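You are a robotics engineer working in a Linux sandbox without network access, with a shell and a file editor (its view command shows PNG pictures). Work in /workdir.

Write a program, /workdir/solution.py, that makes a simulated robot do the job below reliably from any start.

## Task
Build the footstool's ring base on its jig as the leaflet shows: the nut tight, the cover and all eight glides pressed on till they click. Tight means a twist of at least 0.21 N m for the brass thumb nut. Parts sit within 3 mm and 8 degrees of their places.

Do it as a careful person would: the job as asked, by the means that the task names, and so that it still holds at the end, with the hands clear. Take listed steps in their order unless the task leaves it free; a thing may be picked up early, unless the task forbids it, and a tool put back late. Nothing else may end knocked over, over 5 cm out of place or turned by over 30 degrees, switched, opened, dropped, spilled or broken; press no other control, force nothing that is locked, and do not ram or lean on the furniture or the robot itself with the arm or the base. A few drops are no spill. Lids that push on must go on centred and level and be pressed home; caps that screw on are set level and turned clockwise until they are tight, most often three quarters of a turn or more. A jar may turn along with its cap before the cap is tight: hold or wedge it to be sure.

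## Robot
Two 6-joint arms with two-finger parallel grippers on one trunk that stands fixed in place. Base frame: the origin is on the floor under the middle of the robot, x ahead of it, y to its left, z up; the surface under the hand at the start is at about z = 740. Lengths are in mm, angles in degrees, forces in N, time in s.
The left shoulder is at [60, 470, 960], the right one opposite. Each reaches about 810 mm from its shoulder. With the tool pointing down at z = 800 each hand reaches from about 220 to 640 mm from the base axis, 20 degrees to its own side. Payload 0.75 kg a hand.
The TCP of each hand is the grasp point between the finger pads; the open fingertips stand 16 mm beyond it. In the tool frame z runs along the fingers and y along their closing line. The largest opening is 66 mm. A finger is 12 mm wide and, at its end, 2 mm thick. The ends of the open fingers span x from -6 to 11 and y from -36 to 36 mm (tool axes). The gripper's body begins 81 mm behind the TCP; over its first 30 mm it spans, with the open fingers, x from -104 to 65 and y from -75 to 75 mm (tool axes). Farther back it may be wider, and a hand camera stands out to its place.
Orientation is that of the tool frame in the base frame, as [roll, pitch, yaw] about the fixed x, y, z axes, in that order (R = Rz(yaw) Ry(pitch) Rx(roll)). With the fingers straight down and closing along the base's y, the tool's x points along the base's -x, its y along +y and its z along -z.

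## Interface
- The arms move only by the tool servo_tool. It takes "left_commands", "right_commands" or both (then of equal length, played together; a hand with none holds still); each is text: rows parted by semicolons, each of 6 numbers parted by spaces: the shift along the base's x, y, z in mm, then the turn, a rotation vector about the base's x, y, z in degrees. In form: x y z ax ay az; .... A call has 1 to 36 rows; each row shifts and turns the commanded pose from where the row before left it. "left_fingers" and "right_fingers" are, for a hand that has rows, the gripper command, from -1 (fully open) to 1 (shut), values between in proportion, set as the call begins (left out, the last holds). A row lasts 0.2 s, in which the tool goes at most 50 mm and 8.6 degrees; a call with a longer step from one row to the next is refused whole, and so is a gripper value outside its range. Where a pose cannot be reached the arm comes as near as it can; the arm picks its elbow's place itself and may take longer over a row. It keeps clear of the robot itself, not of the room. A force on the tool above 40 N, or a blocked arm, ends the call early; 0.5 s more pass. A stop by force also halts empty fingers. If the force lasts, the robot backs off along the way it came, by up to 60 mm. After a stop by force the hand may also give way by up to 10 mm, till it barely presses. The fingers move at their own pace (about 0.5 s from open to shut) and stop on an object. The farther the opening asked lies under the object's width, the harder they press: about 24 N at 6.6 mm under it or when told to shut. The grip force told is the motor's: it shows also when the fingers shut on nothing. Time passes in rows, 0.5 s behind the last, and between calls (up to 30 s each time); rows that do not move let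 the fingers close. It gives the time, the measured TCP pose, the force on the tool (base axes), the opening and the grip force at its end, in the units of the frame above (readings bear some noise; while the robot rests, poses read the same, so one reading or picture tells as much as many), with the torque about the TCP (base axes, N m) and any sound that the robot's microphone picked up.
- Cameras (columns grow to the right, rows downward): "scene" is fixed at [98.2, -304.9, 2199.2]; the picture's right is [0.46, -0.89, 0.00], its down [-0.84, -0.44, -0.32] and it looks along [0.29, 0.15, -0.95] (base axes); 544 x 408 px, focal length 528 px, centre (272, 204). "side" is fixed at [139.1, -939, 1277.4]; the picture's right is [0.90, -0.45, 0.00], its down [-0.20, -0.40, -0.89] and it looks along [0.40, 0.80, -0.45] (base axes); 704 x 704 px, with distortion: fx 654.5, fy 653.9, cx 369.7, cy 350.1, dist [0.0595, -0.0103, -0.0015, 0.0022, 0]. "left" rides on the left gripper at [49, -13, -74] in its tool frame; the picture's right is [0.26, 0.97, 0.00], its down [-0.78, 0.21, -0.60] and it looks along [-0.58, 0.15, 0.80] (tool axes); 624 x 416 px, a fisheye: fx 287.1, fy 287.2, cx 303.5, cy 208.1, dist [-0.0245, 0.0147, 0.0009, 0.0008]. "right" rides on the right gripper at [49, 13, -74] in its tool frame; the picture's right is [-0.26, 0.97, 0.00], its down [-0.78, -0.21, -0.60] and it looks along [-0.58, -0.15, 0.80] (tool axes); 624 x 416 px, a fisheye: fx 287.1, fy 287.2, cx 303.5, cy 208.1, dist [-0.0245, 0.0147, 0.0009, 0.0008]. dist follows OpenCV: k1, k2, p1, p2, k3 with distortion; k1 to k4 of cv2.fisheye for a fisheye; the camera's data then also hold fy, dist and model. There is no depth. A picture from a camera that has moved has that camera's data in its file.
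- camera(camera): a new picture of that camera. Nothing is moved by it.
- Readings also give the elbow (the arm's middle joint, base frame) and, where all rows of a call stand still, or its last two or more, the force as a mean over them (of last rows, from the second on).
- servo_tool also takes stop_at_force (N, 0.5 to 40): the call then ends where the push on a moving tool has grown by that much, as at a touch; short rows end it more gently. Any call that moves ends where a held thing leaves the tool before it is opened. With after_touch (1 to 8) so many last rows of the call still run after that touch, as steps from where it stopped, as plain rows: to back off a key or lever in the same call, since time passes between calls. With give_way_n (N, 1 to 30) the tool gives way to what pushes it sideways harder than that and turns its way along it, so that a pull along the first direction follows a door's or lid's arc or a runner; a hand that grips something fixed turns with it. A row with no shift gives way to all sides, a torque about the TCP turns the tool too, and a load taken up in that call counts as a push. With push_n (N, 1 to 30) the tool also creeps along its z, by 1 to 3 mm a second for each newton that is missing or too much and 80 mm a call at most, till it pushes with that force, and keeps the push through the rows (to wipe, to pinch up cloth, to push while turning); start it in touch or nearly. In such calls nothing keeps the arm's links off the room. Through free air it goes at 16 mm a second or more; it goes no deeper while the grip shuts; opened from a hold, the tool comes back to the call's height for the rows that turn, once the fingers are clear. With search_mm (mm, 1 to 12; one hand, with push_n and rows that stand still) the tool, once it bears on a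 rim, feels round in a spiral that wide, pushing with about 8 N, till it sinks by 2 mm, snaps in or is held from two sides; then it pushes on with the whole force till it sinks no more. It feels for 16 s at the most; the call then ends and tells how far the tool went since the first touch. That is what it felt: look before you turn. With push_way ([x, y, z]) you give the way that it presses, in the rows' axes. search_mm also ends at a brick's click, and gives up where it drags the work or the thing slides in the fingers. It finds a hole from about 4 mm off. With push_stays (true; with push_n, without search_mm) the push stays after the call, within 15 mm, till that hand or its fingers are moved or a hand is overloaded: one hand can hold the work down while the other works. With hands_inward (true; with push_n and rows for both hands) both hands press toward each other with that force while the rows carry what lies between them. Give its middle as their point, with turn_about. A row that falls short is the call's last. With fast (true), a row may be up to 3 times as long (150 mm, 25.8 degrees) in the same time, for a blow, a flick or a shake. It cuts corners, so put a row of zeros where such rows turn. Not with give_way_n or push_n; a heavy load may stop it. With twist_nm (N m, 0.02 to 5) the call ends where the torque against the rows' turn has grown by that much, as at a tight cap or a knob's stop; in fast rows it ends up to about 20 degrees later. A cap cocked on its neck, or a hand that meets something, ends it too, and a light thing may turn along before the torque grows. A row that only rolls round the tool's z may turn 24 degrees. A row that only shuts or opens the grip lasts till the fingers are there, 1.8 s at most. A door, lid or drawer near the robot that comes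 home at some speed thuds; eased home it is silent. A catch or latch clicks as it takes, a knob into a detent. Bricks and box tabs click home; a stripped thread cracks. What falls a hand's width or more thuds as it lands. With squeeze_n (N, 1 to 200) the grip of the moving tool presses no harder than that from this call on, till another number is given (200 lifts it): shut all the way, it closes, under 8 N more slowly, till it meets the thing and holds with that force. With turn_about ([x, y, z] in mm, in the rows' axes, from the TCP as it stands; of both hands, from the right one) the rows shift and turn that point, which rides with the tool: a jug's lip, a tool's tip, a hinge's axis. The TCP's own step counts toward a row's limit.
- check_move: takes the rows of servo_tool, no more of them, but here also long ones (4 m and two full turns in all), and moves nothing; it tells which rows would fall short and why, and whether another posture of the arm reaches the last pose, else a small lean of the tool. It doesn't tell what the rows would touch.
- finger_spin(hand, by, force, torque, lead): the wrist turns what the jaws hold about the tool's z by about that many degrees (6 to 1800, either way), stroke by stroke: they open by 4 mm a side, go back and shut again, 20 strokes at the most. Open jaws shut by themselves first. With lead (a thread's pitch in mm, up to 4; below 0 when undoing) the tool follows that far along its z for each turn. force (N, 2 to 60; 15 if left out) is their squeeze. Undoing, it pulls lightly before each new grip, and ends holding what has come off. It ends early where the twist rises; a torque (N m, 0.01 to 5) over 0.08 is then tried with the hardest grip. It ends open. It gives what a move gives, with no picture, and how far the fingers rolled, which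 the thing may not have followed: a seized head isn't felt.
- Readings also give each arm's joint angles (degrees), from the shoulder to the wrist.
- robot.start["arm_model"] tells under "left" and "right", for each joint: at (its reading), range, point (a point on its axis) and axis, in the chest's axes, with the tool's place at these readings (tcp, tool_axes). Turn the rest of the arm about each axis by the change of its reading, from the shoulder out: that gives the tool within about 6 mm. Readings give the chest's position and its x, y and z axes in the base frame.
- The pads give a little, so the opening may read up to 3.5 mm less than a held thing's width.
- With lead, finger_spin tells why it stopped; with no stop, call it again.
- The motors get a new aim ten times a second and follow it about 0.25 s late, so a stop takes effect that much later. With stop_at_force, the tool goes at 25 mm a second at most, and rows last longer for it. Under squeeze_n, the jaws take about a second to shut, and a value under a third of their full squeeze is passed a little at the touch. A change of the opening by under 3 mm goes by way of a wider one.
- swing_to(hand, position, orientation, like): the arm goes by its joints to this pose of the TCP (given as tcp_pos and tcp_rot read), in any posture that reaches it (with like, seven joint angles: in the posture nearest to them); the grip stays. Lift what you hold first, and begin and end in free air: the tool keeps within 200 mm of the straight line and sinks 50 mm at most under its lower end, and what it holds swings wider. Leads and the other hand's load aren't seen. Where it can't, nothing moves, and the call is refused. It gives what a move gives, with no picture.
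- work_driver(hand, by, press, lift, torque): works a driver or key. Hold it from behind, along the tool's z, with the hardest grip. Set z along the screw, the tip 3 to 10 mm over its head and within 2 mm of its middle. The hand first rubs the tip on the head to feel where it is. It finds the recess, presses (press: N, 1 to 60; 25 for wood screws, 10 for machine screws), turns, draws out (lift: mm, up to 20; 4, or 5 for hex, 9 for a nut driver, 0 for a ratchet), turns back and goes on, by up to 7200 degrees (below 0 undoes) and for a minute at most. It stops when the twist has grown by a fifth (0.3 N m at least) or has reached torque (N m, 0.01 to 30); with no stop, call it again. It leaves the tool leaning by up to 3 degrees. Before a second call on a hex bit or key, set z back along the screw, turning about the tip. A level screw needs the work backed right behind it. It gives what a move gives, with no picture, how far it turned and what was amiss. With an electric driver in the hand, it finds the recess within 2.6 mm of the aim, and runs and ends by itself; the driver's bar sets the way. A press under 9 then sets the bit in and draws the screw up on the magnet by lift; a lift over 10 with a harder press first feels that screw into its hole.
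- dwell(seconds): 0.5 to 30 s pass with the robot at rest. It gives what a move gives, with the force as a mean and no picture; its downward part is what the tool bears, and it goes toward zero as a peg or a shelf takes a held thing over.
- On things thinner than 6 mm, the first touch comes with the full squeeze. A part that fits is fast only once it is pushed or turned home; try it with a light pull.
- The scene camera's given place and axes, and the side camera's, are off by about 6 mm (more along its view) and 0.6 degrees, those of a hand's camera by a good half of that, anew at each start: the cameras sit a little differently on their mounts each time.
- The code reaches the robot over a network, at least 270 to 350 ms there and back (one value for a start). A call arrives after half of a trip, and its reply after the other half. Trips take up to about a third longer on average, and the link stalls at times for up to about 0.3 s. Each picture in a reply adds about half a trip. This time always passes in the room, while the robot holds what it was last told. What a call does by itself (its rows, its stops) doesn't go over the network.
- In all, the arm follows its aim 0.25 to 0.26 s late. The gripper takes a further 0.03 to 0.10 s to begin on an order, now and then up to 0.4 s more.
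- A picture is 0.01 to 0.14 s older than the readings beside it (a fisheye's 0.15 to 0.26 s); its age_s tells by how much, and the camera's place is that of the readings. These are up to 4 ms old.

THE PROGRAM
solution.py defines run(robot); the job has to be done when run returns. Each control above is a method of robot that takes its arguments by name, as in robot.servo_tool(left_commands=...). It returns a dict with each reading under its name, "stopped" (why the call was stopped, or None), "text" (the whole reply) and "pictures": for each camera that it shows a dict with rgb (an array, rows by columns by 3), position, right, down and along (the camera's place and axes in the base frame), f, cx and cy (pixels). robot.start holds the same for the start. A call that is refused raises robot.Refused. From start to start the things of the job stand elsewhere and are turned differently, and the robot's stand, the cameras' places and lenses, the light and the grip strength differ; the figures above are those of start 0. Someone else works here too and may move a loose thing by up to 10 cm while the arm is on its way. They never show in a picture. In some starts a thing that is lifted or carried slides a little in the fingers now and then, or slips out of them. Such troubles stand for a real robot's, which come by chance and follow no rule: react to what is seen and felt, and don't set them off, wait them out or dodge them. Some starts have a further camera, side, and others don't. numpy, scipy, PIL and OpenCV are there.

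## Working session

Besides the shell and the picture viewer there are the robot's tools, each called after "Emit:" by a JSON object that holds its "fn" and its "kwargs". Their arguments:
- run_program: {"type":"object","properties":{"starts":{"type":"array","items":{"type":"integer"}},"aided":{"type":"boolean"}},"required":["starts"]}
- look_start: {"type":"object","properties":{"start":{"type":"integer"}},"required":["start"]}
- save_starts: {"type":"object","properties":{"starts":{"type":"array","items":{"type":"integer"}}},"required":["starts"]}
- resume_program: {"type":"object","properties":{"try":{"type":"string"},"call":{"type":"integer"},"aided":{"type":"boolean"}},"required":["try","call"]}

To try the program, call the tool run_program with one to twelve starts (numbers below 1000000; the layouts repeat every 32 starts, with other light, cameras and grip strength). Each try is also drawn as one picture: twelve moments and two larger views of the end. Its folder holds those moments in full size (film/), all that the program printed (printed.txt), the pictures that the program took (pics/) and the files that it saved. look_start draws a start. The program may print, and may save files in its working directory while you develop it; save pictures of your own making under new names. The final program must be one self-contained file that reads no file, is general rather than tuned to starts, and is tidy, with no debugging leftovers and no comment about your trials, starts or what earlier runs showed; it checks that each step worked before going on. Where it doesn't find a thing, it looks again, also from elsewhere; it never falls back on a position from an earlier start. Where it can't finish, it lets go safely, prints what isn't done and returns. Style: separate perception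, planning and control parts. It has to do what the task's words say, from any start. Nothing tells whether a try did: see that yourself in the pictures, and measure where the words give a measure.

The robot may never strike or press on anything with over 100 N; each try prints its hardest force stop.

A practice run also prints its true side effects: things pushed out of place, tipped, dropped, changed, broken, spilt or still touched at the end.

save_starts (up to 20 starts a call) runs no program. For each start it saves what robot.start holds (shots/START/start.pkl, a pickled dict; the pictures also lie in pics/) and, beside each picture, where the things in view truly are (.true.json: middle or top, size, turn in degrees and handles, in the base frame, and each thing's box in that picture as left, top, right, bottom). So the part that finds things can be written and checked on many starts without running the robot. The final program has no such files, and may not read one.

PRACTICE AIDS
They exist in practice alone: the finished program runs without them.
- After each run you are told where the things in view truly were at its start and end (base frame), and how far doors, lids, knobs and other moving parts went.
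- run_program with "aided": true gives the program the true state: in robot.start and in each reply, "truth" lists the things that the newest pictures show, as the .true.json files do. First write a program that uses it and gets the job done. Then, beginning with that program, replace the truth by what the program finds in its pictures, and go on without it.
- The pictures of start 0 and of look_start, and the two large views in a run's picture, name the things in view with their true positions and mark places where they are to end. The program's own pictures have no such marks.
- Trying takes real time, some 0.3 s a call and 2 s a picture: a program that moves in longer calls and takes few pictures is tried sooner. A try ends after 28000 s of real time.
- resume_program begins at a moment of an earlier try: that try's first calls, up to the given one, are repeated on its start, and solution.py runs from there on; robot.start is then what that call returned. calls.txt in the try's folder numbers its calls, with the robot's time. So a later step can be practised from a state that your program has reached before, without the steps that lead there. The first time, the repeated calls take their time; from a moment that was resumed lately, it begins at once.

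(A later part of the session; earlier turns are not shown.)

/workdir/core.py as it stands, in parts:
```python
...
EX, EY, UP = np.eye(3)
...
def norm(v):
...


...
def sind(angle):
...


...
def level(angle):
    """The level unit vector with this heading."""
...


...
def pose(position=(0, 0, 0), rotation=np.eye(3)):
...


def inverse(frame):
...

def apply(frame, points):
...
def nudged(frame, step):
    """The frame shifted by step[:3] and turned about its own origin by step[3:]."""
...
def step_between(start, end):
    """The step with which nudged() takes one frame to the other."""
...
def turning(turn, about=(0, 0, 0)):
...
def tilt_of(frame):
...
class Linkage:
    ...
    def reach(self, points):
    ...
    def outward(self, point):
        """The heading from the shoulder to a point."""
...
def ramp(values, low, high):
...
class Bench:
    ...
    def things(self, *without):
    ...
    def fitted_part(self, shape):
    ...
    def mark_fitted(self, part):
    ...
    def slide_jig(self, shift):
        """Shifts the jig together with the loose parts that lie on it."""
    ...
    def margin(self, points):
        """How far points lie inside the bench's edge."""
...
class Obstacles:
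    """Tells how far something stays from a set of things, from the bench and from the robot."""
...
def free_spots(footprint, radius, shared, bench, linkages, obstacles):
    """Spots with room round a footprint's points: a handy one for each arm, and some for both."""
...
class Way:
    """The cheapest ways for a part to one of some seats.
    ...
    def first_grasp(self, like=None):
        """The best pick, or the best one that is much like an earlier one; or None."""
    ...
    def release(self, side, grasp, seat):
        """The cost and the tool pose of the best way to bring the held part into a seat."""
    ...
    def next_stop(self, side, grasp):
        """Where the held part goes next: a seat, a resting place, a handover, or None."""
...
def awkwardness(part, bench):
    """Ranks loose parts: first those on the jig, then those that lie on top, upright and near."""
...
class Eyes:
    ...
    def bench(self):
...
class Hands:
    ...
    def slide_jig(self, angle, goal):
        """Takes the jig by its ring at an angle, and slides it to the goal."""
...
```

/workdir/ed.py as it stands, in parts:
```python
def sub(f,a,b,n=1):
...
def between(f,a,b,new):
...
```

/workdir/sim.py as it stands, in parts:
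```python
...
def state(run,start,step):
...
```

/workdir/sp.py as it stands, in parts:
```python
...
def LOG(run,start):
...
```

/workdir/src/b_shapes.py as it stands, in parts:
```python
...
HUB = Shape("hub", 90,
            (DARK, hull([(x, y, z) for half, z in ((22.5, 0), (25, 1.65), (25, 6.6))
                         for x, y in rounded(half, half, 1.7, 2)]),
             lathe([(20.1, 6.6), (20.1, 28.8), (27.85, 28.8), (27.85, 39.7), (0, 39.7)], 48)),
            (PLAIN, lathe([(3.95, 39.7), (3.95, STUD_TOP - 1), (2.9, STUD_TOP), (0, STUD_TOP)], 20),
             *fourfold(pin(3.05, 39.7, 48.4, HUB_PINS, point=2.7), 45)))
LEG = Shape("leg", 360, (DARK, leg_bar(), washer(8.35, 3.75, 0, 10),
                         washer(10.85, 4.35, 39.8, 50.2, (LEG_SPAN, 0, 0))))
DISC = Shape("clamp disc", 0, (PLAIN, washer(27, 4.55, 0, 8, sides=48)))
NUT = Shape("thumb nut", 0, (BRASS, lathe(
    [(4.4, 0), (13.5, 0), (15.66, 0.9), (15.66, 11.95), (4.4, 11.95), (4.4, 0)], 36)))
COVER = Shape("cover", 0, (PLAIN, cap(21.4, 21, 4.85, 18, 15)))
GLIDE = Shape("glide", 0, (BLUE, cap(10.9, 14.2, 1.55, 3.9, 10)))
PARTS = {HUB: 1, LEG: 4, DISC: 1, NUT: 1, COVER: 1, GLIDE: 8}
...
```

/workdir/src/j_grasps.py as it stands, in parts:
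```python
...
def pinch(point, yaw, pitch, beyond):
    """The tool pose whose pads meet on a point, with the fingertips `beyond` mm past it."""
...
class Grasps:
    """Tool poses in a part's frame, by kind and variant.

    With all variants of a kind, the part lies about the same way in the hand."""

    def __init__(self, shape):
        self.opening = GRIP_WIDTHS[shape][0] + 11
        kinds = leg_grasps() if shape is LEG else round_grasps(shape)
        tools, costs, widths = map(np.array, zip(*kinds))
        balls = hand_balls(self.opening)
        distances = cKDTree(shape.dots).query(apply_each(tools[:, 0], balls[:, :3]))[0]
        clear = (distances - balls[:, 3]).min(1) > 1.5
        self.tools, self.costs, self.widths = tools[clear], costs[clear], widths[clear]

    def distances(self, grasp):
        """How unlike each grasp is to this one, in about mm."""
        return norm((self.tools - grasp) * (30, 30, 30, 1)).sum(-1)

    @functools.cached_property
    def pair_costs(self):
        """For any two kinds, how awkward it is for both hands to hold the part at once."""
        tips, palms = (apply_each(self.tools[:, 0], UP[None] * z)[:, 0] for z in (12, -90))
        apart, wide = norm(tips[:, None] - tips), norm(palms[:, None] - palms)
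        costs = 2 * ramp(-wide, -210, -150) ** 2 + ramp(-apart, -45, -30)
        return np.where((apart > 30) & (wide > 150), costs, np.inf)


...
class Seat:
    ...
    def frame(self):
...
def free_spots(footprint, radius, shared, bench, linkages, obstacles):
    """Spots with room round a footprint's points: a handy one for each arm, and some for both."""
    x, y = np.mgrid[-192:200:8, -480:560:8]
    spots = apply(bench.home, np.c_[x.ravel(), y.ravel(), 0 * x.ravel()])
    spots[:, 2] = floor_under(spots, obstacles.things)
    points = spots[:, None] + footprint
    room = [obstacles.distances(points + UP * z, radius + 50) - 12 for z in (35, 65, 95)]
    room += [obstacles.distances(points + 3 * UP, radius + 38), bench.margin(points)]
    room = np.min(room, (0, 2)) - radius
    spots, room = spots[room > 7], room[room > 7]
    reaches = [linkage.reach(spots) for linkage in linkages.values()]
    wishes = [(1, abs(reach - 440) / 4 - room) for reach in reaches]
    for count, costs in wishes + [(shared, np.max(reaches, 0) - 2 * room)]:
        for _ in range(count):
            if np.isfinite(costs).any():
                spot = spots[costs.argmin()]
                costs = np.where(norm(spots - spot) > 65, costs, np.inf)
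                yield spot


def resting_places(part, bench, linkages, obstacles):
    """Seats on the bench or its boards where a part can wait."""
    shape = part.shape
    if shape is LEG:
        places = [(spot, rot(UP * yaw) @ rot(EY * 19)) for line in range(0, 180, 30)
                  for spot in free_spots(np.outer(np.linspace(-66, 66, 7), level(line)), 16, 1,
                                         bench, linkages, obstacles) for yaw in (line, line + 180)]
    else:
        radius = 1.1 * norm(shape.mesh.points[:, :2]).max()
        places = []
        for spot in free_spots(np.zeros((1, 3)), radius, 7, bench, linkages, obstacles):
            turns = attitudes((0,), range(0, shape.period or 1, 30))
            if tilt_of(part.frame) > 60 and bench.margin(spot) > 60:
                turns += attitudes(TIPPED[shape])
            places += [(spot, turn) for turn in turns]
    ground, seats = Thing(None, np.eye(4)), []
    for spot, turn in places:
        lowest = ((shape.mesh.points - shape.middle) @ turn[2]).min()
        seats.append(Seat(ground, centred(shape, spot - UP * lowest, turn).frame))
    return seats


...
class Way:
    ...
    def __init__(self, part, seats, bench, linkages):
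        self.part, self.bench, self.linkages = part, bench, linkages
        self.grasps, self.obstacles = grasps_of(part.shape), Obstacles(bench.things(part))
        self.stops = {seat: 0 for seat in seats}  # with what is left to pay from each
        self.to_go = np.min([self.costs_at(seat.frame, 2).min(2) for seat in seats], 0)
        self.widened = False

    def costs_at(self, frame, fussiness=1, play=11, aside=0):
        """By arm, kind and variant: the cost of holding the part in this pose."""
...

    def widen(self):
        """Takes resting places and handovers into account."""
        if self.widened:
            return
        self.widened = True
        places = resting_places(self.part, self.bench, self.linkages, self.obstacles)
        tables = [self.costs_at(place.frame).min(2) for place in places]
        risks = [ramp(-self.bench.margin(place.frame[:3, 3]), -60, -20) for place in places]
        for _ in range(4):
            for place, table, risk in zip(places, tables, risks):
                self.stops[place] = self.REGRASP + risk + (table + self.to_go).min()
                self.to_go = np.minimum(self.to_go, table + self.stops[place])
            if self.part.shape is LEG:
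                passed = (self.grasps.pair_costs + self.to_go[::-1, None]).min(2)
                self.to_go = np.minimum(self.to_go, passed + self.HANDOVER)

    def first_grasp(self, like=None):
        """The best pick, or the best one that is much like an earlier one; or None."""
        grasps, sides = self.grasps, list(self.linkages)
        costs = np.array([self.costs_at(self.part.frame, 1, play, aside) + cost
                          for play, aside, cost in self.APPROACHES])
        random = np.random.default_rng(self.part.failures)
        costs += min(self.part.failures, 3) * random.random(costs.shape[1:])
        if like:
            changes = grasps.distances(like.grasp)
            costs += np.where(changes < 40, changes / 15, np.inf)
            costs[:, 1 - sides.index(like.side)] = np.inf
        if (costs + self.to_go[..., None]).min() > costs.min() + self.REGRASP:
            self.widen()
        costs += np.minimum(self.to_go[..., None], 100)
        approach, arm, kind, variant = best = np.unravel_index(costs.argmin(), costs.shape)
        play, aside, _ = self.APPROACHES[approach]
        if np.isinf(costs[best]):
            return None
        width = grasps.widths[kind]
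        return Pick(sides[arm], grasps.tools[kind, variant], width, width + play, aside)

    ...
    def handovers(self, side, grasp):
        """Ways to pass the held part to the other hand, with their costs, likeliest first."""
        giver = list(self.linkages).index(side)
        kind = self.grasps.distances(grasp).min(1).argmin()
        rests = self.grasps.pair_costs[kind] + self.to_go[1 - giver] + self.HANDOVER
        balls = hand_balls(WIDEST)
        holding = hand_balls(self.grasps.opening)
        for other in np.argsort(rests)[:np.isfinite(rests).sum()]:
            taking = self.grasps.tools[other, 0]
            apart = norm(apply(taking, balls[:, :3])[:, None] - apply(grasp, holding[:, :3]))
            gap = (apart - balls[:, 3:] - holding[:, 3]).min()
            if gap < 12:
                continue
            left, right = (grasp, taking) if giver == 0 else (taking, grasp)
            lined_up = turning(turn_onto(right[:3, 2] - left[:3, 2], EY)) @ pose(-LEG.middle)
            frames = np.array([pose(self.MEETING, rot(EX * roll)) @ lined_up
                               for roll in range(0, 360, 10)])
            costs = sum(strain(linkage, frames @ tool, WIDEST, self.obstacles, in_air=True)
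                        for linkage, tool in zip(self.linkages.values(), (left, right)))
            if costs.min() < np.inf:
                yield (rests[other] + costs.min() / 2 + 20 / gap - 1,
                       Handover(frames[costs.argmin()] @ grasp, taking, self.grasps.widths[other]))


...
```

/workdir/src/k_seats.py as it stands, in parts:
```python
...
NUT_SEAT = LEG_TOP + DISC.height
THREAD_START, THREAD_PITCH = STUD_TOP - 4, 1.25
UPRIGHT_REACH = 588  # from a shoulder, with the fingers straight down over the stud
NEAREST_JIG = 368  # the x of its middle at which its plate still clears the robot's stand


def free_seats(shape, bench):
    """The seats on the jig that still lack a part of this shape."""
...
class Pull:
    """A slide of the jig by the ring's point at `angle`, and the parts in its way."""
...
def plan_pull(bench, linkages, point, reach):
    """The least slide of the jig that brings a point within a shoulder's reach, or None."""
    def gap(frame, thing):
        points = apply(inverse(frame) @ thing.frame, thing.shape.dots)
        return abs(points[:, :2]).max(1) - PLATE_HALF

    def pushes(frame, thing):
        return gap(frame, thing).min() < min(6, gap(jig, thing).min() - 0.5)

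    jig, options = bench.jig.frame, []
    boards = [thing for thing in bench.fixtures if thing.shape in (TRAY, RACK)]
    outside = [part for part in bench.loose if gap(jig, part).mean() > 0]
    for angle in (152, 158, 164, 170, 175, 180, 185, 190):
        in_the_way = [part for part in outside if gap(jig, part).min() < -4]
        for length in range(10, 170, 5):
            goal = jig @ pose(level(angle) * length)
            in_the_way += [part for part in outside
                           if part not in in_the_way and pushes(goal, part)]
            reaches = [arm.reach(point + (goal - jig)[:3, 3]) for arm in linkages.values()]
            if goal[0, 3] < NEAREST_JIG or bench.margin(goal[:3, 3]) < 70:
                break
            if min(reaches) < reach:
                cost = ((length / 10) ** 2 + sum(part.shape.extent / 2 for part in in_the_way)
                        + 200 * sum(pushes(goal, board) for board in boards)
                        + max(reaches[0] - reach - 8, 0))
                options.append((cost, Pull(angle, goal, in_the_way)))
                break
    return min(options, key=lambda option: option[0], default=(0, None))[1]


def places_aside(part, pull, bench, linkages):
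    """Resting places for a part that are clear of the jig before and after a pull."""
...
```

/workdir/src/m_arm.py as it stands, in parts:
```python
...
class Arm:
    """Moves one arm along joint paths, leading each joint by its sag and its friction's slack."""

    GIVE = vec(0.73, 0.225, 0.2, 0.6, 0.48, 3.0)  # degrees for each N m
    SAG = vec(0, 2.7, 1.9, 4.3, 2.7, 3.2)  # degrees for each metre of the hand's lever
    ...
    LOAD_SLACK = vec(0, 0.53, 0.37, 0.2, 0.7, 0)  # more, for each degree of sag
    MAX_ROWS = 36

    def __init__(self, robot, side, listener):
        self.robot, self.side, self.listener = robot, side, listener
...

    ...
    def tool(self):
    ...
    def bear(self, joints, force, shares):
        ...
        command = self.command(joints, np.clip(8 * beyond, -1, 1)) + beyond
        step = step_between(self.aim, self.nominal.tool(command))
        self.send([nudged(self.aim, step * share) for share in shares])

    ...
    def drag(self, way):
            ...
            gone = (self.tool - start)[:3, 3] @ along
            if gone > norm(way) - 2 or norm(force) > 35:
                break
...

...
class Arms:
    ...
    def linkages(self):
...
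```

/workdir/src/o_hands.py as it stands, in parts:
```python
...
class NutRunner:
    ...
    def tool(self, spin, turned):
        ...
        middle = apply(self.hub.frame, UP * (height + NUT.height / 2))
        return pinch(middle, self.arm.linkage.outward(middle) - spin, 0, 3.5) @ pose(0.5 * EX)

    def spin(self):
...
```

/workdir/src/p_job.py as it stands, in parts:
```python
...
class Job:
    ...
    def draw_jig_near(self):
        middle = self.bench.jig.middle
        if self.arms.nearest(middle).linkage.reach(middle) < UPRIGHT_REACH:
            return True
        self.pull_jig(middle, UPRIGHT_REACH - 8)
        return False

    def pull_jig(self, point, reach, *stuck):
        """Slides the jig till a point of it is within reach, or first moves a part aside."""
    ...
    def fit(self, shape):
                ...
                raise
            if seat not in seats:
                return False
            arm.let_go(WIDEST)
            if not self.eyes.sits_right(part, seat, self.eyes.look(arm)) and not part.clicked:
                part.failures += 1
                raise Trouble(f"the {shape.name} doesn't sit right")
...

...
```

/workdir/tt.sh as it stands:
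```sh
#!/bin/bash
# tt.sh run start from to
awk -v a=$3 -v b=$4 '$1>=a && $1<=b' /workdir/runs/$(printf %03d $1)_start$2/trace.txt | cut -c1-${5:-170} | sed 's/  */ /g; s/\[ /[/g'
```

```bash
cd /workdir && grep -n "class Thing" -A16 src/b_shapes.py && python3 - <<'E'
from ed import *
f='j_grasps.py'
sub(f,'''    """Tool poses in a part's frame, by kind and variant.

    With all variants of a kind, the part lies about the same way in the hand."""
''','''    """Tool poses in a part's frame, by kind and variant.

    A round part lies the same way in the hand with all variants of a kind."""
''')
sub(f,"self.to_go = np.min([self.costs_at(seat.frame, 2).min(2) for seat in seats], 0)","self.to_go = self.spun(np.min([self.costs_at(seat.frame, 2) for seat in seats], 0))")
sub(f,'''    def widen(self):''','''    def spun(self, costs):
        """The costs of setting the part down, where a round one may be turned any way."""
        return costs if self.part.shape is LEG else costs.min(2, keepdims=True)

    def widen(self):''')
between(f,"        tables = [self.costs_at(place.frame).min(2) for place in places]","    def first_grasp",'''        tables = [self.spun(self.costs_at(place.frame)) for place in places]
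        risks = [ramp(-self.bench.margin(place.frame[:3, 3]), -60, -20) for place in places]
        for _ in range(4):
            for place, table, risk in zip(places, tables, risks):
                self.stops[place] = self.REGRASP + risk + (table + self.to_go).min()
                self.to_go = np.minimum(self.to_go, table + self.stops[place])
            if self.part.shape is LEG:
                passed = self.grasps.pair_costs + self.to_go.min(2)[::-1, None]
                self.to_go = np.minimum(self.to_go, passed.min(2, keepdims=True) + self.HANDOVER)

''')
sub(f,"(costs + self.to_go[..., None]).min()","(costs + self.to_go).min()")
sub(f,"np.minimum(self.to_go[..., None], 100)","np.minimum(self.to_go, 100)")
sub(f,"        rests = self.grasps.pair_costs[kind] + self.to_go[1 - giver] + self.HANDOVER\n","        to_go = self.to_go[1 - giver]\n        rests = self.grasps.pair_costs[kind] + to_go.min(1) + self.HANDOVER\n")
sub(f,"taking = self.grasps.tools[other, 0]","taking = self.grasps.tools[other, to_go[other].argmin()]")
sub(f,"obstacles.distances(points + UP * z, radius + 50) - 12 for z","obstacles.distances(points + UP * z, radius + 42) - 4 for z")
sub(f,"radius = 1.1 * norm(shape.mesh.points[:, :2]).max()","radius = norm(shape.mesh.points[:, :2]).max() + 1")
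sub('p_job.py',"""            if seat not in seats:
                return False
""","""            if seat not in seats:
                part.rests += 1
                part.failures += part.rests > 2
                return False
""")
f='k_seats.py'
sub(f,"""UPRIGHT_REACH = 588  # from a shoulder, with the fingers straight down over the stud
NEAREST_JIG = 368  # the x of its middle at which its plate still clears the robot's stand
""","""UPRIGHT_REACH = 580  # from a shoulder, with the fingers straight down over the stud
LEANING_REACH, MOST_LEAN = 598, 3.3  # the same, with the fingers leaning by so many degrees
JIG_FOOTING = 131  # from the bench's edge to the jig's middle, for its feet to stay on the bench
""")
between(f,"    for angle in (152, 158","    return min(options, key=lambda option: option[0], default","""    for angle in (152, 156, 160, 165, 170, 175, 180, 185, 190, 194, 198):
        in_the_way = [part for part in outside if gap(jig, part).min() < -4]
        for length in range(12, 110, 3):
            goal = jig @ pose(level(angle) * length)
            if bench.margin(goal[:3, 3]) < JIG_FOOTING:
                break
            in_the_way = in_the_way + [part for part in outside
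                                       if part not in in_the_way and pushes(goal, part, 6)]
            beyond = [arm.reach(point + (goal - jig)[:3, 3]) - reach for arm in linkages.values()]
            if min(beyond) < 14:
                cost = ((length / 10) ** 2 + sum(part.shape.extent / 2 for part in in_the_way)
                        + 200 * sum(pushes(goal, board, 3) for board in boards)
                        + 5 * max(min(beyond), 0) + max(beyond[0] - 8, 0))
                options.append((cost, Pull(angle, goal, in_the_way)))
""")
sub(f,"""    def pushes(frame, thing):
        return gap(frame, thing).min() < min(6, gap(jig, thing).min() - 0.5)""","""    def pushes(frame, thing, room):
        return gap(frame, thing).min() < min(room, gap(jig, thing).min() - 0.5)""")
sub(f,'''"""The least slide of the jig that brings a point within a shoulder's reach, or None."""''','''"""The least slide of the jig that brings a point about so near to a shoulder, or None."""''')
sub('p_job.py',"linkage.reach(middle) < UPRIGHT_REACH:","linkage.reach(middle) < LEANING_REACH:")
sub('p_job.py',"self.pull_jig(middle, UPRIGHT_REACH - 8)","self.pull_jig(middle, UPRIGHT_REACH)")
sub('o_hands.py',"""        return pinch(middle, self.arm.linkage.outward(middle) - spin, 0, 3.5) @ pose(0.5 * EX)
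""","""        outward, reach = self.arm.linkage.outward(middle), self.arm.linkage.reach(middle)
        lean = level(outward - 90) * MOST_LEAN * ramp(reach, UPRIGHT_REACH, LEANING_REACH)
        return turning(lean, middle) @ pinch(middle, outward - spin, 0, 3.5) @ pose(0.5 * EX)
""")
sub('m_arm.py',"            if gone > norm(way) - 2 or norm(force) > 35:","            lead = norm((self.aim - self.nominal.tool(self.q))[:3, 3])\n            if gone > norm(way) - 2 or norm(force) > 31 or lead > 62:")
E
```

```text
124:class Thing:
125-    shape: Shape
126-    frame: np.ndarray
127-    sure: bool = False  # whether its pose is known well enough to reach for it
128-    clicked: bool = False
129-    failures: int = 0
130-
131-    @property
132-    def middle(self):
133-        return apply(self.frame, self.shape.middle)
134-
135-    def turned_over(self):
136-        return Thing(self.shape, self.frame @ turning(180 * EY, self.shape.middle))
137-
138-
139-def centred(shape, middle, rotation=np.eye(3)):
140-    return Thing(shape, pose(middle, rotation) @ pose(-shape.middle))
```

```bash
cd /workdir && python3 - <<'E'
from sp import *
np.set_printoptions(precision=0)
for st,a,b in((1,66,84),(1,645,660),(14,65,84),(0,71,93),(6,65,78),(10,106,120)):
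  L=LOG(27,st);o=[]
  for n in range(a,b):
    if n in L and n+1 in L:
        k,r,_=L[n];s=[x for x in('left','right') if x+'_commands' in k][0]
        o.append(f"{norm(np.array(r[s+'_contact_force'])):.0f}/{norm(L[n+1][2][s][0][:3,3]-r[s+'_tcp_pos']):.0f}")
  print(st,*o)
E
```

```text
1 18/14 22/13 19/16 20/20 27/23 22/25 26/26 27/27 27/27 26/28 26/28 26/28 25/27 27/27 26/26 1/12 2/12 4/19
1 18/17 14/30 22/34 25/39 25/42 26/42 27/42 28/45 27/44 27/45 28/45 29/45 27/45 6/15 1/15
14 18/17 23/23 17/34 23/45 25/56 26/64 26/70 26/74 26/75 25/73 27/72 24/71 27/70 26/69 28/69 25/67 5/15 4/15 4/23
0 18/17 22/21 21/30 28/40 24/51 27/60 27/66 26/68 25/68 26/68 25/69 30/69 27/67 28/66 25/65 29/64 26/63 25/62 19/57 17/30 0/14 2/13
6 4/6 15/12 18/13 20/17 23/22 25/25 27/28 24/29 26/29 28/28 4/13 1/12 5/20
10 6/5 18/13 20/15 26/20 20/25 27/30 26/34 26/37 26/38 26/38 28/37 4/12 1/12 5/20
```

```bash
cd /workdir && python3 - <<'E'
from ed import *
sub('b_shapes.py',"    failures: int = 0\n","    failures: int = 0\n    rests: int = 0  # how often it was set down on its way\n")
f='m_arm.py'
sub(f,"            lead = norm((self.aim - self.nominal.tool(self.q))[:3, 3])\n            if gone > norm(way) - 2 or norm(force) > 31 or lead > 62:","            if gone > norm(way) - 2 or norm(force) > 31:")
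sub(f,"""        step = step_between(self.aim, self.nominal.tool(command))
""","""        here = self.nominal.tool(self.q)
        lead = step_between(here, self.nominal.tool(command))
        step = step_between(self.aim, nudged(here, lead / max(norm(lead[:3]) / self.MAX_LEAD, 1)))
""")
sub(f,"    MAX_ROWS = 36\n","    MAX_ROWS = 36\n    MAX_LEAD = 75  # mm; the robot drops a command that lies much farther off the tool\n")
f='k_seats.py'
sub(f,"""        for length in range(12, 110, 3):
""","""        lever = min(arm.reach(jig[:3, 3]) * abs(sind(angle - arm.outward(jig[:3, 3])))
                    for arm in linkages.values())
        for length in range(12, 110, 3):
""")
sub(f,"+ 5 * max(min(beyond), 0) + max(beyond[0] - 8, 0))","+ 5 * max(min(beyond), 0) + max(beyond[0] - 8, 0) + max(lever - 330, 0))")
E
python3 build.py; cat > plan.py <<'E'
from sim import *
def follow(x,B,K,seats):
    """kinematic run of one part to a seat"""
    out=''
    for it in range(7):
        w=Way(x,seats,B,K);p=w.first_grasp()
        if p is None:return out+' NOGRASP',None
        side,g=p.side,p.grasp;out+=f' {side[0]}{180-tilt_of(p.tool(x)):.0f}'
        for _ in range(4):
            st=w.next_stop(side,g)
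            if st is None:return out+' NOSTOP',None
            if isinstance(st,Seat):break
            side='left' if side=='right' else 'right';g=st.grasp;out+='>'
        c,T=w.release(side,g,st);x.frame=T@inverse(g) if x.shape is not LEG else st.frame;out+=f'-{180-tilt_of(T):.0f}'
        if st in seats:return out+f'({c:.0f})',st
    return out+' NOEND',None
def whole(run,start,shapes=PARTS):
    B,K=state(run,start,1);o=[]
    if min(k.reach(B.jig.middle) for k in K.values())>=LEANING_REACH:
        p=plan_pull(B,K,B.jig.middle,UPRIGHT_REACH)
        for x in p.in_the_way:o.append('aside '+x.shape.name+follow(x,B,K,places_aside(x,p,B,K))[0])
        B.slide_jig((p.goal-B.jig.frame)[:3,3]);o.append(f'pull {p.angle} {(p.goal-B.home)[:2,3].round()} {[round(k.reach(B.jig.middle)) for k in K.values()]}')
    for sh in (HUB,LEG,DISC,NUT,COVER,GLIDE):
      if sh in shapes:
        for _ in range(PARTS[sh]):
            c=[x for x in B.loose if x.shape is sh]
            if not c:o.append('NONE');continue
            x=min(c,key=lambda x:awkwardness(x,B));seats=free_seats(sh,B);t,st=follow(x,B,K,seats);o.append(sh.name[0].upper()+t)
            x.frame=(st or seats[0]).frame
            if sh is NUT:x.frame=B.fitted_part(HUB).frame@pose(UP*NUT_SEAT)
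            B.mark_fitted(x)
    return o
if __name__=='__main__':
    for a in sys.argv[1:]:print(a,*whole(*map(int,a.split('/'))),sep=' | ',flush=True)
E
(python3 plan.py 27/0 27/10 27/12 > /tmp/a.txt 2>&1 &  python3 plan.py 27/11 27/14 27/6; wait; cat /tmp/a.txt)
```

```text
27/11 | aside glide l17-15(0) | pull 156 [-82.  36.] [583, 677] | H r39-39(3) | L l5-5(0) | L l3-25(2) | L l19-7(1) | L l3-23(2) | C r27-27(2) | T r23-27(2) | C r31-33(2) | G r12-15(1) | G r13-15(1) | G r17-21(1) | G l9-9(0) | G NOGRASP | G r27-33(3) | G r3-9 l9-9(1) | G r29-27 r9-9 l15-15(1)
27/14 | aside glide r4-3(0) | pull 194 [-64. -16.] [644, 579] | H r34-33(2) | L l6-5(1) | L l45-45(3) | L l37-38(2) | L l17>-25(2) | C r3-3(1) | T r14-15(1) | C r18-15(1) | G r14-15(0) | G r15-15(1) | G r9-9(1) | G r21-21(1) | G r22-21(1) | G r32-33(2) | G r38-39(2) | G r43-45(2)
27/6 | H r29-39(3) | L l4-18(1) | L l7-28(1) | L l12-33(2) | L l23-7(1) | C r33-33(4) | T NOGRASP | C r36-39(2) | G r14-15(1) | G r20-21(1) | G r19-21(1) | G r39-39(3) | G r44-45(4) | G r15-15 l21-21(1) | G r17-51 l33-33(1) | G r39-51 r21-23 l40-51(2)
27/0 | aside glide r21-16(0) | aside glide r16-15(0) | pull 198 [-85. -29.] [667, 592] | H r29-39(3) | L l5-5(1) | L l22-44(4) | L l21-27(2) | L l20>-24 r4-15(1) | C r10-9(1) | T r18-21(1) | C r16-21(1) | G r9-9(0) | G r9-9(1) | G r11-15(1) | G r17-21(1) | G r34-27(1) | G r40-39(2) | G r40-45(2) | G r39-51(4)
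27/10 | aside glide r1-3(0) | pull 152 [-24.  13.] [579, 632] | H r21-21(1) | L l5-5(0) | L l4-28(3) | L l1-25(1) | L l17>-22(1) | C r15-15(1) | T r24-21(1) | C r21-21(1) | G r9-9(1) | G r15-15(1) | G r15-15(1) | G r26-27(1) | G r31-33(2) | G r40-45(3) | G r49-51(4) | G r9-9 l15-15(1)
27/12 | H r37 NOSTOP | L l5-5(0) | L l15-15(1) | L l10-25(1) | L l14-33(2) | C r4 NOSTOP | T r19-15 l21-21(1) | C r12-9 l15-15(1) | G r19-21(1) | G r26-27(1) | G l11-15(0) | G r33-33(2) | G r44-45(4) | G l29-39(1) | G r19-27 l27-27(1) | G r32-27 l33-33(2)
```

```bash
cd /workdir && ./tt.sh 27 6 240 275 | grep -v track | cut -c1-130; ./tt.sh 27 11 440 456 | grep -v track| cut -c1-130; sed -n 1,10p src/b_shapes.py | tail -6; sed -n 48,104p src/b_shapes.py; python3 - <<'E'
from sim import *
B,K=state(27,12,1)
for x in B.loose:print(x.shape.name[:3],apply(inverse(B.home),x.middle).round(),end=' ')
x=[x for x in B.loose if x.shape is HUB][0];O=Obstacles(B.things(x))
r=norm(HUB.mesh.points[:,:2]).max()+1;print(r,norm(DISC.mesh.points[:,:2]).max())
for s in free_spots(np.zeros((1,3)),r,7,B,K,O):print(apply(inverse(B.home),s).round(),[round(k.reach(s)) for k in K.values()])
E
```

```text
242 sits True [0.4 0.8 0.7] | true [-18. 9. 69.] t0 y-7.0 err [-0.2 0.7 0.4] tilt 1
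242 STEP 9 the nut onto the stud and tight
242 CARRY thumb nut [-11.4 -469.4 3.6] 4 True
242 TROUBLE carry no hand gets at the thumb nut
242 CARRY thumb nut [-11.4 -469.4 3.6] 4 False
248 identify thumb nut 3 0.90 0.86 n287 [-11.9 -468.7 5.2] 1
248 inspected | true [-12. -469. 6.] t0 y-136.0 err [0.1 0.3 0. ] tilt 1
250 confirmed | true [-12. -469. 6.] t0 y-136.0 err [0.4 -0. -0. ] tilt 0
250 grip right thumb nut 39 42 31 [28. 43. 96. -49. 58. -52.]
256 gripped 30.9 32.3 [-0.1 -1.1 -0.4 -0.1 -0. -0.1]
257 put right [-18. 9.5 79.6] 0 5
258 !! thud stopped in row 9 (right hand): the held thing left the tool; the commanded pose is now the measured one []
258 TROUBLE put the thumb nut slipped out of the fingers
258 CARRY thumb nut [-3.3 -443.2 213.4] 11 False
264 identify thumb nut 3 0.78 0.79 n180 [-120.6 -487.4 4.6] 6
264 TROUBLE inspect a thumb nut isn't where it was
264 CARRY thumb nut [-120.6 -487.4 4.6] 6 True
266 confirmed | true [-121. -487. 6.] t0 y-138.0 err [0.4 0. 0.2] tilt 3
266 grip right thumb nut 36 42 31 [7. 45. 91. 3. 81. 7.]
272 gripped 30.5 33.2 [-1.2 -0.4 -0.4 0.1 0.2 0.1]
273 put right [-18. 9.5 79.6] 0 5
275 in hand True | true [-21. 11. 105.] t3 y111.0 err [0. 1.4 -0. ] tilt 2
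440 !! snap None []
440 push 4 [348.3 153.8 861.1] [0.3 0.7 7.9]
444 sits True [0.2 -0.2 0.6] | true [-216. 132. 110.] t1 y-114.0 err [-0.5 0.6 0.2] tilt 1
444 STEP 15 a glide pressed on
444 CARRY glide [4.9 -313.9 13.7] 5 True
444 TROUBLE carry no hand gets at the glide
444 CARRY glide [-5.5 -354.6 14.1] 6 True
447 confirmed | true [-6. -354. 16.] t0 y78.0 err [0.7 0.3 0.1] tilt 5
447 grip right glide 22 32 21 [25. 48. 76. -24. 60. -75.]
453 gripped 20.7 26.4 [0.2 0.1 -0.7 -0.1 -0. 0.1]
454 put right [-11.2 -72.5 106. ] 1 8
456 in hand True | true [-16. -94. 137.] t5 y-136.0 err [1.2 1.7 -0.1] tilt 4
TABLE = 740
PLATE_HALF, PLATE_TOP = 165, 14.7
RING_RADIUS, RING_BOTTOM, RING_TOP, PIN_TOP = 145, 79.4, 95, 114
POST_ANGLE = 22.5
HUB_PINS, FLANGE_TOP, STUD_TOP = 20, 40, 69
LEG_SPAN = 125

def washer(radius, hole, low, high, at=(0, 0, 0), sides=32):
    return lathe([(hole, low), (radius, low), (radius, high), (hole, high), (hole, low)], sides, at)


def cap(radius, height, edge, hole, depth):
    """A puck with a rounded top edge and a hole from below."""
    shoulder = rounded(radius, height, edge)[:4]
    return lathe([(0, depth), (hole, depth), (hole, 0), (radius, 0), *shoulder, (0, height)], 40)


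def pin(radius, low, high, x, foot=(), point=4.5):
    shaft = [(radius, high - point), (0.25 * radius, high), (0, high)]
    return lathe([*foot, (radius, low), *shaft], 20, (x, 0, 0))


leg_height = CubicSpline(np.linspace(6, 119, 7), (5.5, 6.3, 15.3, 27.8, 39.7, 45.4, 44.8))


def leg_bar():
    loops = []
    for x in np.linspace(6, 119, 22):
        across = unit(vec(-leg_height(x, 1), 0, 1))
        section = rounded(np.interp(x, (6, 16, 30), (5.95, 7.05, 8.45)), 4.3, 2.1)
        loops.append(vec(x, 0, leg_height(x)) + section @ np.array([EY, across]))
    return skin(np.array(loops))


def jig_pieces():
    section = rounded(11.85, (RING_TOP - RING_BOTTOM) / 2, 3.65)
    section += (RING_RADIUS, (RING_TOP + RING_BOTTOM) / 2)
    boss = [(10.9, RING_TOP), (10.9, RING_TOP + 10)]
    bar = ((25.65, PLATE_TOP), (36, PLATE_TOP), (36, 25.8), (28.4, 25.8), (25.65, 21.5))
    plate = rounded(PLATE_HALF, PLATE_HALF, 25, 7)
    return [
        (DARK, lathe([*section, section[0]], 96),
         *fourfold(pin(3.45, RING_TOP, PIN_TOP, RING_RADIUS), 45),
         *fourfold(pin(3.45, RING_TOP + 10, PIN_TOP, RING_RADIUS, boss))),
        (WOOD, hull([(x, y, z) for x, y in plate for z in (0, PLATE_TOP)])),
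        (BLUE, *fourfold(box((132, 170), (-11.7, 11.7), (PLATE_TOP, RING_BOTTOM)), POST_ANGLE)),
        (PLAIN, *fourfold(box((142, 170), (-8.7, 8.7), (RING_TOP, 98.7)), POST_ANGLE)),
        (PALE, *fourfold(hull([(x, y, z) for x, z in bar for y in (-15.9, 15.9)])))]


JIG = Shape("jig", 90, *jig_pieces())
RING = Shape("ring", 0, jig_pieces()[0][:2])
TRAY = Shape("tray", 180, (WOOD, box((-139.7, 139.7), (-104.7, 104.7), (0, 9))))
RACK = Shape("rack", 360, (WOOD, box((-129.5, 129.5), (-95, 95), (0, 9))),
             (PLAIN, box((-115, 115), (-73, -42.4), (9, 56.8)),
              box((-115, 115), (51.6, 67.8), (9, 16.8))))
BOARDS = {JIG: (PLATE_HALF, PLATE_HALF, PLATE_TOP), TRAY: TRAY.high, RACK: (*RACK.high[:2], 9)}
LEAFLET = Shape("leaflet", 360, (PLAIN, hull([
    (up * cosd(62) + behind, y, 3 + up * sind(62))
    for up in (0, 297) for y in (-207, 207) for behind in (0, 2)])))
# The bin, the rags and the spare fixture, which have fixed places round that of the jig.
CLUTTER = Shape("clutter", 360, (PLAIN, box((55, 410), (422, 578), (0, 78)),
                                 box((150, 420), (-700, -495), (0, 60)),
hub [ 154. -267.   38.] gli [-180. -253.    8.] gli [ -61. -456.    8.] gli [-199. -141.    7.] gli [-122. -402.   16.] gli [  72. -263.   17.] gli [ -28. -216.   17.] gli [  20. -324.   16.] gli [-105. -255.   16.] thu [  80. -418.   11.] leg [  5. 299.  42.] leg [-55. 298.  42.] leg [-155.  317.   14.] leg [169. 274.  11.] cla [  83. -354.   18.] cov [   4. -477.   11.] 35.174405627603825 27.000000000000004
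[-32. 480.   0.] [441, 1151]
[ -64. -336.    9.] [788, 462]
[-56. -64.  15.] [573, 659]
[  8. -80.  15.] [630, 687]
[-80.   0.  15.] [511, 698]
[ -64. -328.    9.] [782, 467]
[ -24. -272.    9.] [755, 532]
[ 72. -48.  15.] [659, 754]
[-56.  64.  15.] [489, 766]
```

```bash
cd /workdir && grep -n "class Trouble" -A8 src/a_geometry.py; cat src/f_parts.py
```

```text
18:class Trouble(Exception):
19-    """A step went wrong. Looking again and starting it anew may mend it."""
20-
21-
22-class OutOfReach(Trouble):
23-    """No hand gets at a part where it lies."""
24-
25-
26-# ======================================================================================
# ======================================================================================
# Perception: finding the parts
# ======================================================================================

COLOURS = {HUB: 0, LEG: 0, GLIDE: 1, NUT: 2}


def ramp(values, low, high):
    return np.clip((values - low) / (high - low), 0, 1)


def colour_maps(picture, white):
    """How brown, how blue and how brassy each pixel is, if the bench has the colour `white`."""
    red, green, blue = np.moveaxis(cv2.GaussianBlur(picture.logs, (0, 0), 0.8) - white, -1, 0)
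    warmth = red - blue
    tinge = green - (red + blue) / 2 - 0.13 * warmth
    return np.dstack([ramp(-tinge, 0.025, 0.055) * ramp(warmth, 0, 0.07) * ramp(-green, 0, 0.2)
                      * ramp(-warmth, -0.6, -0.45),
                      ramp(-warmth, 0.05, 0.11) * ramp(-red, 0.08, 0.18),
                      ramp(tinge, 0.05, 0.1) * ramp(warmth, 0.3, 0.6)]).astype(np.float32)


def best_pictures(pictures, point, others, count):
    """The pictures that show a point from nearest by."""
    around = point + np.array([15 * level(angle) for angle in range(0, 360, 90)])
    rated = []
    for picture in pictures:
        if picture.shows(picture.pixels(around)).sum() > 1:
            clear = picture.shows(picture.pixels(around)) & ~hidden(around, picture.eye, others)
            rated.append((norm(picture.eye - point) * (2 - clear.mean()), picture))
    return [picture for _, picture in sorted(rated, key=lambda pair: pair[0])[:count]]


def seems_inverted(thing, pictures):
    """Whether a part lies the other way up. A cap tells by its dark hole; a washer is upright."""
    shape = thing.shape
    if shape not in CAPS:
        return shape in (DISC, NUT) and thing.frame[2, 2] < 0
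    doubts = -0.03 * thing.frame[2, 2]
    circle = np.array([level(angle) for angle in range(0, 360, 45)])
    rim = 7.5 if shape is GLIDE else 19.5
    for picture in pictures:
        rise = unit(picture.eye - thing.middle) @ thing.frame[:3, 2]
        points = np.array([1.2 * circle, rim * circle]) + UP * shape.height * (rise > 0)
        pixels = picture.pixels(apply(thing.frame, points))
        if abs(rise) > 0.25 and picture.shows(pixels).mean(1).min() > 0.6:
            middle, around = np.median(sample(picture.logs, pixels).mean(-1), 1)
            doubts += rise * np.clip(around - middle - 0.13, -0.15, 0.3)
    return doubts > 0


def is_convincing(shape, found, pictures, others):
    """Whether a fit lies on clear edges, with the part's own colour within them."""
    if found.share < 0.5 or found.count < 12:
        return False
    if shape not in COLOURS:
        return True
    colours = []
    for picture in pictures:
        outline = Outline(Thing(shape, found.frame), picture, others)
        inside = apply(found.frame, (outline.points - 3 * outline.outward)[outline.rim])
        pixels = picture.pixels(inside)
        glare = sample(picture.rgb, pixels)[:, :2].min(1) > 248
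        colours.extend(np.maximum(sample(picture.maps, pixels)[:, COLOURS[shape]], 0.5 * glare))
    return found.share + np.mean(colours) > 0.72


def on_floor(shape, frame, others):
    """The pose, lifted if the part would sink into what it stands on."""
    points = apply(frame, shape.mesh.points)
    return shifted(frame, UP * max(np.percentile(floor_under(points, others) - points[:, 2], 90), 0))


def refit(thing, pictures, others, shift, turn, reaches=(5, 4, 3, 2, 2, 1.5)):
    doubt = Doubt(pose(thing.middle), *np.repeat([shift, turn], 3))
    return fit(thing, doubt, pictures, others, reaches)


def home_in(thing, doubt, pictures, others):
    """A random search that narrows in on the pose where a thing's edges and colour show best."""
    outlines = [o for o in (Outline(thing, p, others) for p in pictures) if o.rim.sum() > 4]
    if not outlines:
        return thing.frame
    random = np.random.default_rng(0)
    elite = random.normal(size=(40, 6)) * doubt.spread
    for count, softness in ((400, 500), (200, 500), (120, 0), (120, 0)):
        steps = random.multivariate_normal(elite.mean(0), np.cov(elite.T), count)
        frames, scores = doubt.poses(thing.frame, steps), 0
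        for outline in outlines:
            picture = outline.picture
            blur = round(float(np.clip(softness / norm(picture.eye - thing.middle), 1, 3)))
            scores = scores + outline.evidence(thing.frame, frames, blur)
            if thing.shape in COLOURS:
                inside = (outline.points - 3 * outline.outward)[outline.rim][::3]
                colours = sample(picture.maps, picture.pixels(apply_each(frames, inside)))
                scores = scores + colours[..., COLOURS[thing.shape]].sum(1)
        elite = steps[np.argsort(-scores)[:20]]
    return frames[scores.argmax()]


def track(thing, doubt, pictures, others):
    """The fit of a thing that is about where it is thought to be."""
    starts = thing.frame, home_in(thing, doubt, pictures, others)
    fits = [fit(thing, doubt, pictures, others, (9, 6, 4, 3, 2, 2, 1.5), start) for start in starts]
    return max(fits, key=lambda found: found.merit)


def best_fit(guesses, pictures, others):
    """Fits a part from each of several guesses, and goes on with those that fit best."""
    shape = guesses[0].shape

    def merit(found):
        points = apply(found.frame, shape.mesh.points)
        sunk = np.percentile(floor_under(points, others) - points[:, 2], 95)
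        return found.merit - 0.04 * max(sunk - 2, 0)

    turns = {LEG: (15, 6, 5), HUB: (8, 8, 8)}.get(shape, (12, 12, 1))
    starts = [guess.frame for guess in guesses[:2]]
    for guess in guesses:
        doubt = Doubt(guess.frame @ pose(shape.middle), 5, 5, 5, *turns)
        starts.append(home_in(guess, doubt, pictures[:3], others))
    fits = [refit(Thing(shape, frame), pictures[:3], others, 4, 15, (7, 5, 4, 3, 2))
            for frame in starts]
    fits = [refit(Thing(shape, found.frame), pictures, others, 4, 15, (4, 3, 3, 2, 2, 1.5, 1.5))
            for found in sorted(fits, key=merit)[-3:]]
    return max(fits, key=merit)


def attitudes(tilts, spins=(0,), ways=8):
    """Rotations by each spin about z, then by each tilt, then to face several ways."""
    return [rot(UP * yaw) @ rot(EY * tilt) @ rot(UP * spin) for tilt in tilts for spin in spins
            for yaw in np.arange(ways if tilt % 180 else 1) * 360 / ways]


def identify(guess, pictures, others):
    """The fit of a part whose middle, and for a leg whose line, is roughly known."""
    shape = guess.shape
    if shape is LEG:
        found = Fit(guess.frame)
        for rolls in (range(0, 360, 60), (0, -35, 35)):
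            rolled = [Thing(LEG, found.frame @ turning(LEG_CHORD * roll, LEG.middle))
                      for roll in rolls]
            found = best_fit([way for leg in rolled for way in (leg, leg.turned_over())],
                             pictures, others)
        return found
    if shape is HUB:
        rounds = (attitudes((0, 10), range(0, 90, 18), 4),
                  attitudes((84,), ways=16) + attitudes((130,), (0, 30, 60), 12),
                  attitudes((30, 60, 105), (0, 45), 12))
    else:
        rounds = attitudes((0, 25), ways=4), attitudes((25, 55, 90, 180))
    found = Fit(guess.frame)
    for turns in rounds:
        if found.merit < (1.1 if shape is HUB else 1.5):
            guesses = [guess] + [centred(shape, guess.middle, turn) for turn in turns]
            found = max(found, best_fit(guesses, pictures, others), key=lambda found: found.merit)
    thing = Thing(shape, found.frame)
    if seems_inverted(thing, pictures):
        found = refit(thing.turned_over(), pictures, others, 2, 4, (2, 1.5))
    return found


class Finder:
    """Seeks parts in a set of pictures, laid over each other as seen from above."""

    CELL = 2.5
    LAYERS = np.r_[6:60:7.0, 64:110:10]

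    def __init__(self, pictures, bench):
        self.pictures, self.fixed = pictures, bench.fixtures + bench.fitted
        x, y = np.mgrid[-230:440:self.CELL, -560:640:self.CELL]
        self.ground = apply(bench.home, np.dstack([x, y, 0 * x])).astype(np.float32)
        self.open = bench.margin(self.ground) > -12
        self.votes = np.zeros((len(self.LAYERS), *x.shape, 3), np.float32)
        self.rounds = np.zeros((2, *x.shape), np.float32)
        weights, round_weights = np.zeros_like(self.votes[..., :1]), np.zeros_like(self.rounds)
        for picture in pictures:
            nearness = (300 / np.maximum(norm(self.ground - picture.eye), 300)) ** 5
            cells = nearness > 0.06
            tall = picture.covered([t for t in self.fixed if t.shape is not RACK], TABLE + 28)
            usable = picture.free & ~tall
            maps = np.dstack([picture.maps * usable[..., None], usable])
            for k, height in enumerate(self.LAYERS):
                seen = sample(maps, picture.pixels(self.ground[cells] + UP * height))
                self.votes[k][cells] += seen[:, :3] * nearness[cells, None]
                weights[k][cells] += seen[:, 3:] * nearness[cells, None]
            for k, (radius, height) in enumerate(((DISC.radius, 17), (COVER.radius - 1, 22))):
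                score, share = self.roundness(picture, usable, radius, height)
                self.rounds[k] += score * nearness
                round_weights[k] += share * nearness
        self.votes /= weights + 0.03
        self.rounds /= round_weights + 0.15

    def roundness(self, picture, usable, radius, height):
        """How well a level circle round each cell lies on edges, and how much of it shows."""
        pixels = picture.pixels(self.ground + UP * height)
        view = sample(cv2.GaussianBlur(picture.logs, (0, 0), 0.8), pixels)
        shown = cv2.erode(sample(usable, pixels, cv2.INTER_NEAREST), None).astype(np.float32)
        a, b = cv2.Sobel(view, -1, 0, 1), cv2.Sobel(view, -1, 1, 0)
        scale = shown / ((a * a + b * b).sum(-1) + 0.15)
        u, v = np.mgrid[-15:16, -15:16] * self.CELL
        band = np.exp(-0.5 * ((np.hypot(u, v) - radius) / 1.8) ** 2)
        band, doubled = band / band.sum(), 2 * np.arctan2(v, u)
        score = (cv2.filter2D((a * a - b * b).sum(-1) * scale, -1, band * np.cos(doubled))
                 + cv2.filter2D(2 * (a * b).sum(-1) * scale, -1, band * np.sin(doubled)))
        return cv2.dilate(score, None), cv2.filter2D(shown, -1, band)

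    def close(self, points, radius):
        """Takes the cells around some points out of the search."""
        for point in np.atleast_2d(points):
            self.open &= norm(self.ground[..., :2] - point[:2].astype(np.float32)) > radius

    def take_out(self, thing):
        if thing.shape is LEG:
            spine = [(x, 0, leg_height(x)) for x in range(0, 126, 12)]
            self.close(apply(thing.frame, spine), 17)
        else:
            self.close(thing.middle, thing.shape.extent + 3)

    def guess_round(self, shape):
        if shape in (DISC, COVER):
            score = self.rounds[int(shape is COVER)] * 2
        else:
            layers = self.votes[:6 if shape is HUB else 4, ..., COLOURS[shape]]
            seen = np.sort(layers, 0)[len(layers) // 2:].mean(0) * self.open
            inner, outer = (cv2.GaussianBlur(seen, (0, 0), size * shape.radius / self.CELL)
                            for size in (0.6, 1.8))
            score = 1.6 * (inner - outer)
        cell = np.unravel_index((score * self.open).argmax(), score.shape)
        middle = self.ground[cell] + UP * (7 + shape.height / 2)
        return centred(shape, middle), score[cell] * self.open[cell]

    def guess_leg(self):
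        brown = self.votes[..., 0] ** 2 * self.open
        u, v = np.mgrid[-36:37, -36:37] * self.CELL
        best = (-1, None, None)
        for angle in range(0, 180, 5):
            along, across = u * cosd(angle) + v * sind(angle), v * cosd(angle) - u * sind(angle)
            bar = np.exp(-0.5 * (across / 6) ** 2) * ramp(-np.abs(along), -80, -64)
            score = cv2.filter2D(brown.max(0), -1, bar / bar.sum())
            if score.max() > best[0]:
                best = score.max(), np.unravel_index(score.argmax(), score.shape), angle
        score, cell, angle = best
        ends = []
        for way in (-55, 55):
            end = cell + level(angle)[:2] * way / self.CELL
            i, j = np.clip(end.round().astype(int), 5, np.array(self.open.shape) - 6)
            column = brown[:, i - 5:i + 6, j - 5:j + 6].sum((1, 2)) ** 4 + 1e-9
            ends.append(self.ground[i, j] + UP * (column @ self.LAYERS) / column.sum())
        way = ends[1] - ends[0]
        flat = rot(UP * heading(way))
        turn = rot(turn_onto(flat @ LEG_CHORD, way)) @ flat
        return centred(LEG, np.mean(ends, 0), turn), 1.4 * score

    def find(self, wanted, known):
        """Up to the wanted number of parts of each shape, besides those that are known."""
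        found = []
        for thing in known:
            self.take_out(thing)
        for shape in (HUB, GLIDE, NUT, LEG, DISC, COVER):
            count, misses = 0, 0
            while count < wanted.get(shape, 0) and misses < 4:
                guess, score = self.guess_leg() if shape is LEG else self.guess_round(shape)
                if score < 0.25:
                    break
                others = self.fixed + known + found
                pictures = best_pictures(self.pictures, guess.middle, others, 5)
                result = identify(guess, pictures, others)
                if result.share + 0.3 * min(score, 1) > 0.7:
                    guess = Thing(shape, result.frame, sure=result.merit > 1.45)
                    found.append(guess)
                    count += 1
                else:
                    misses += 1
                self.take_out(guess)
        return found
```

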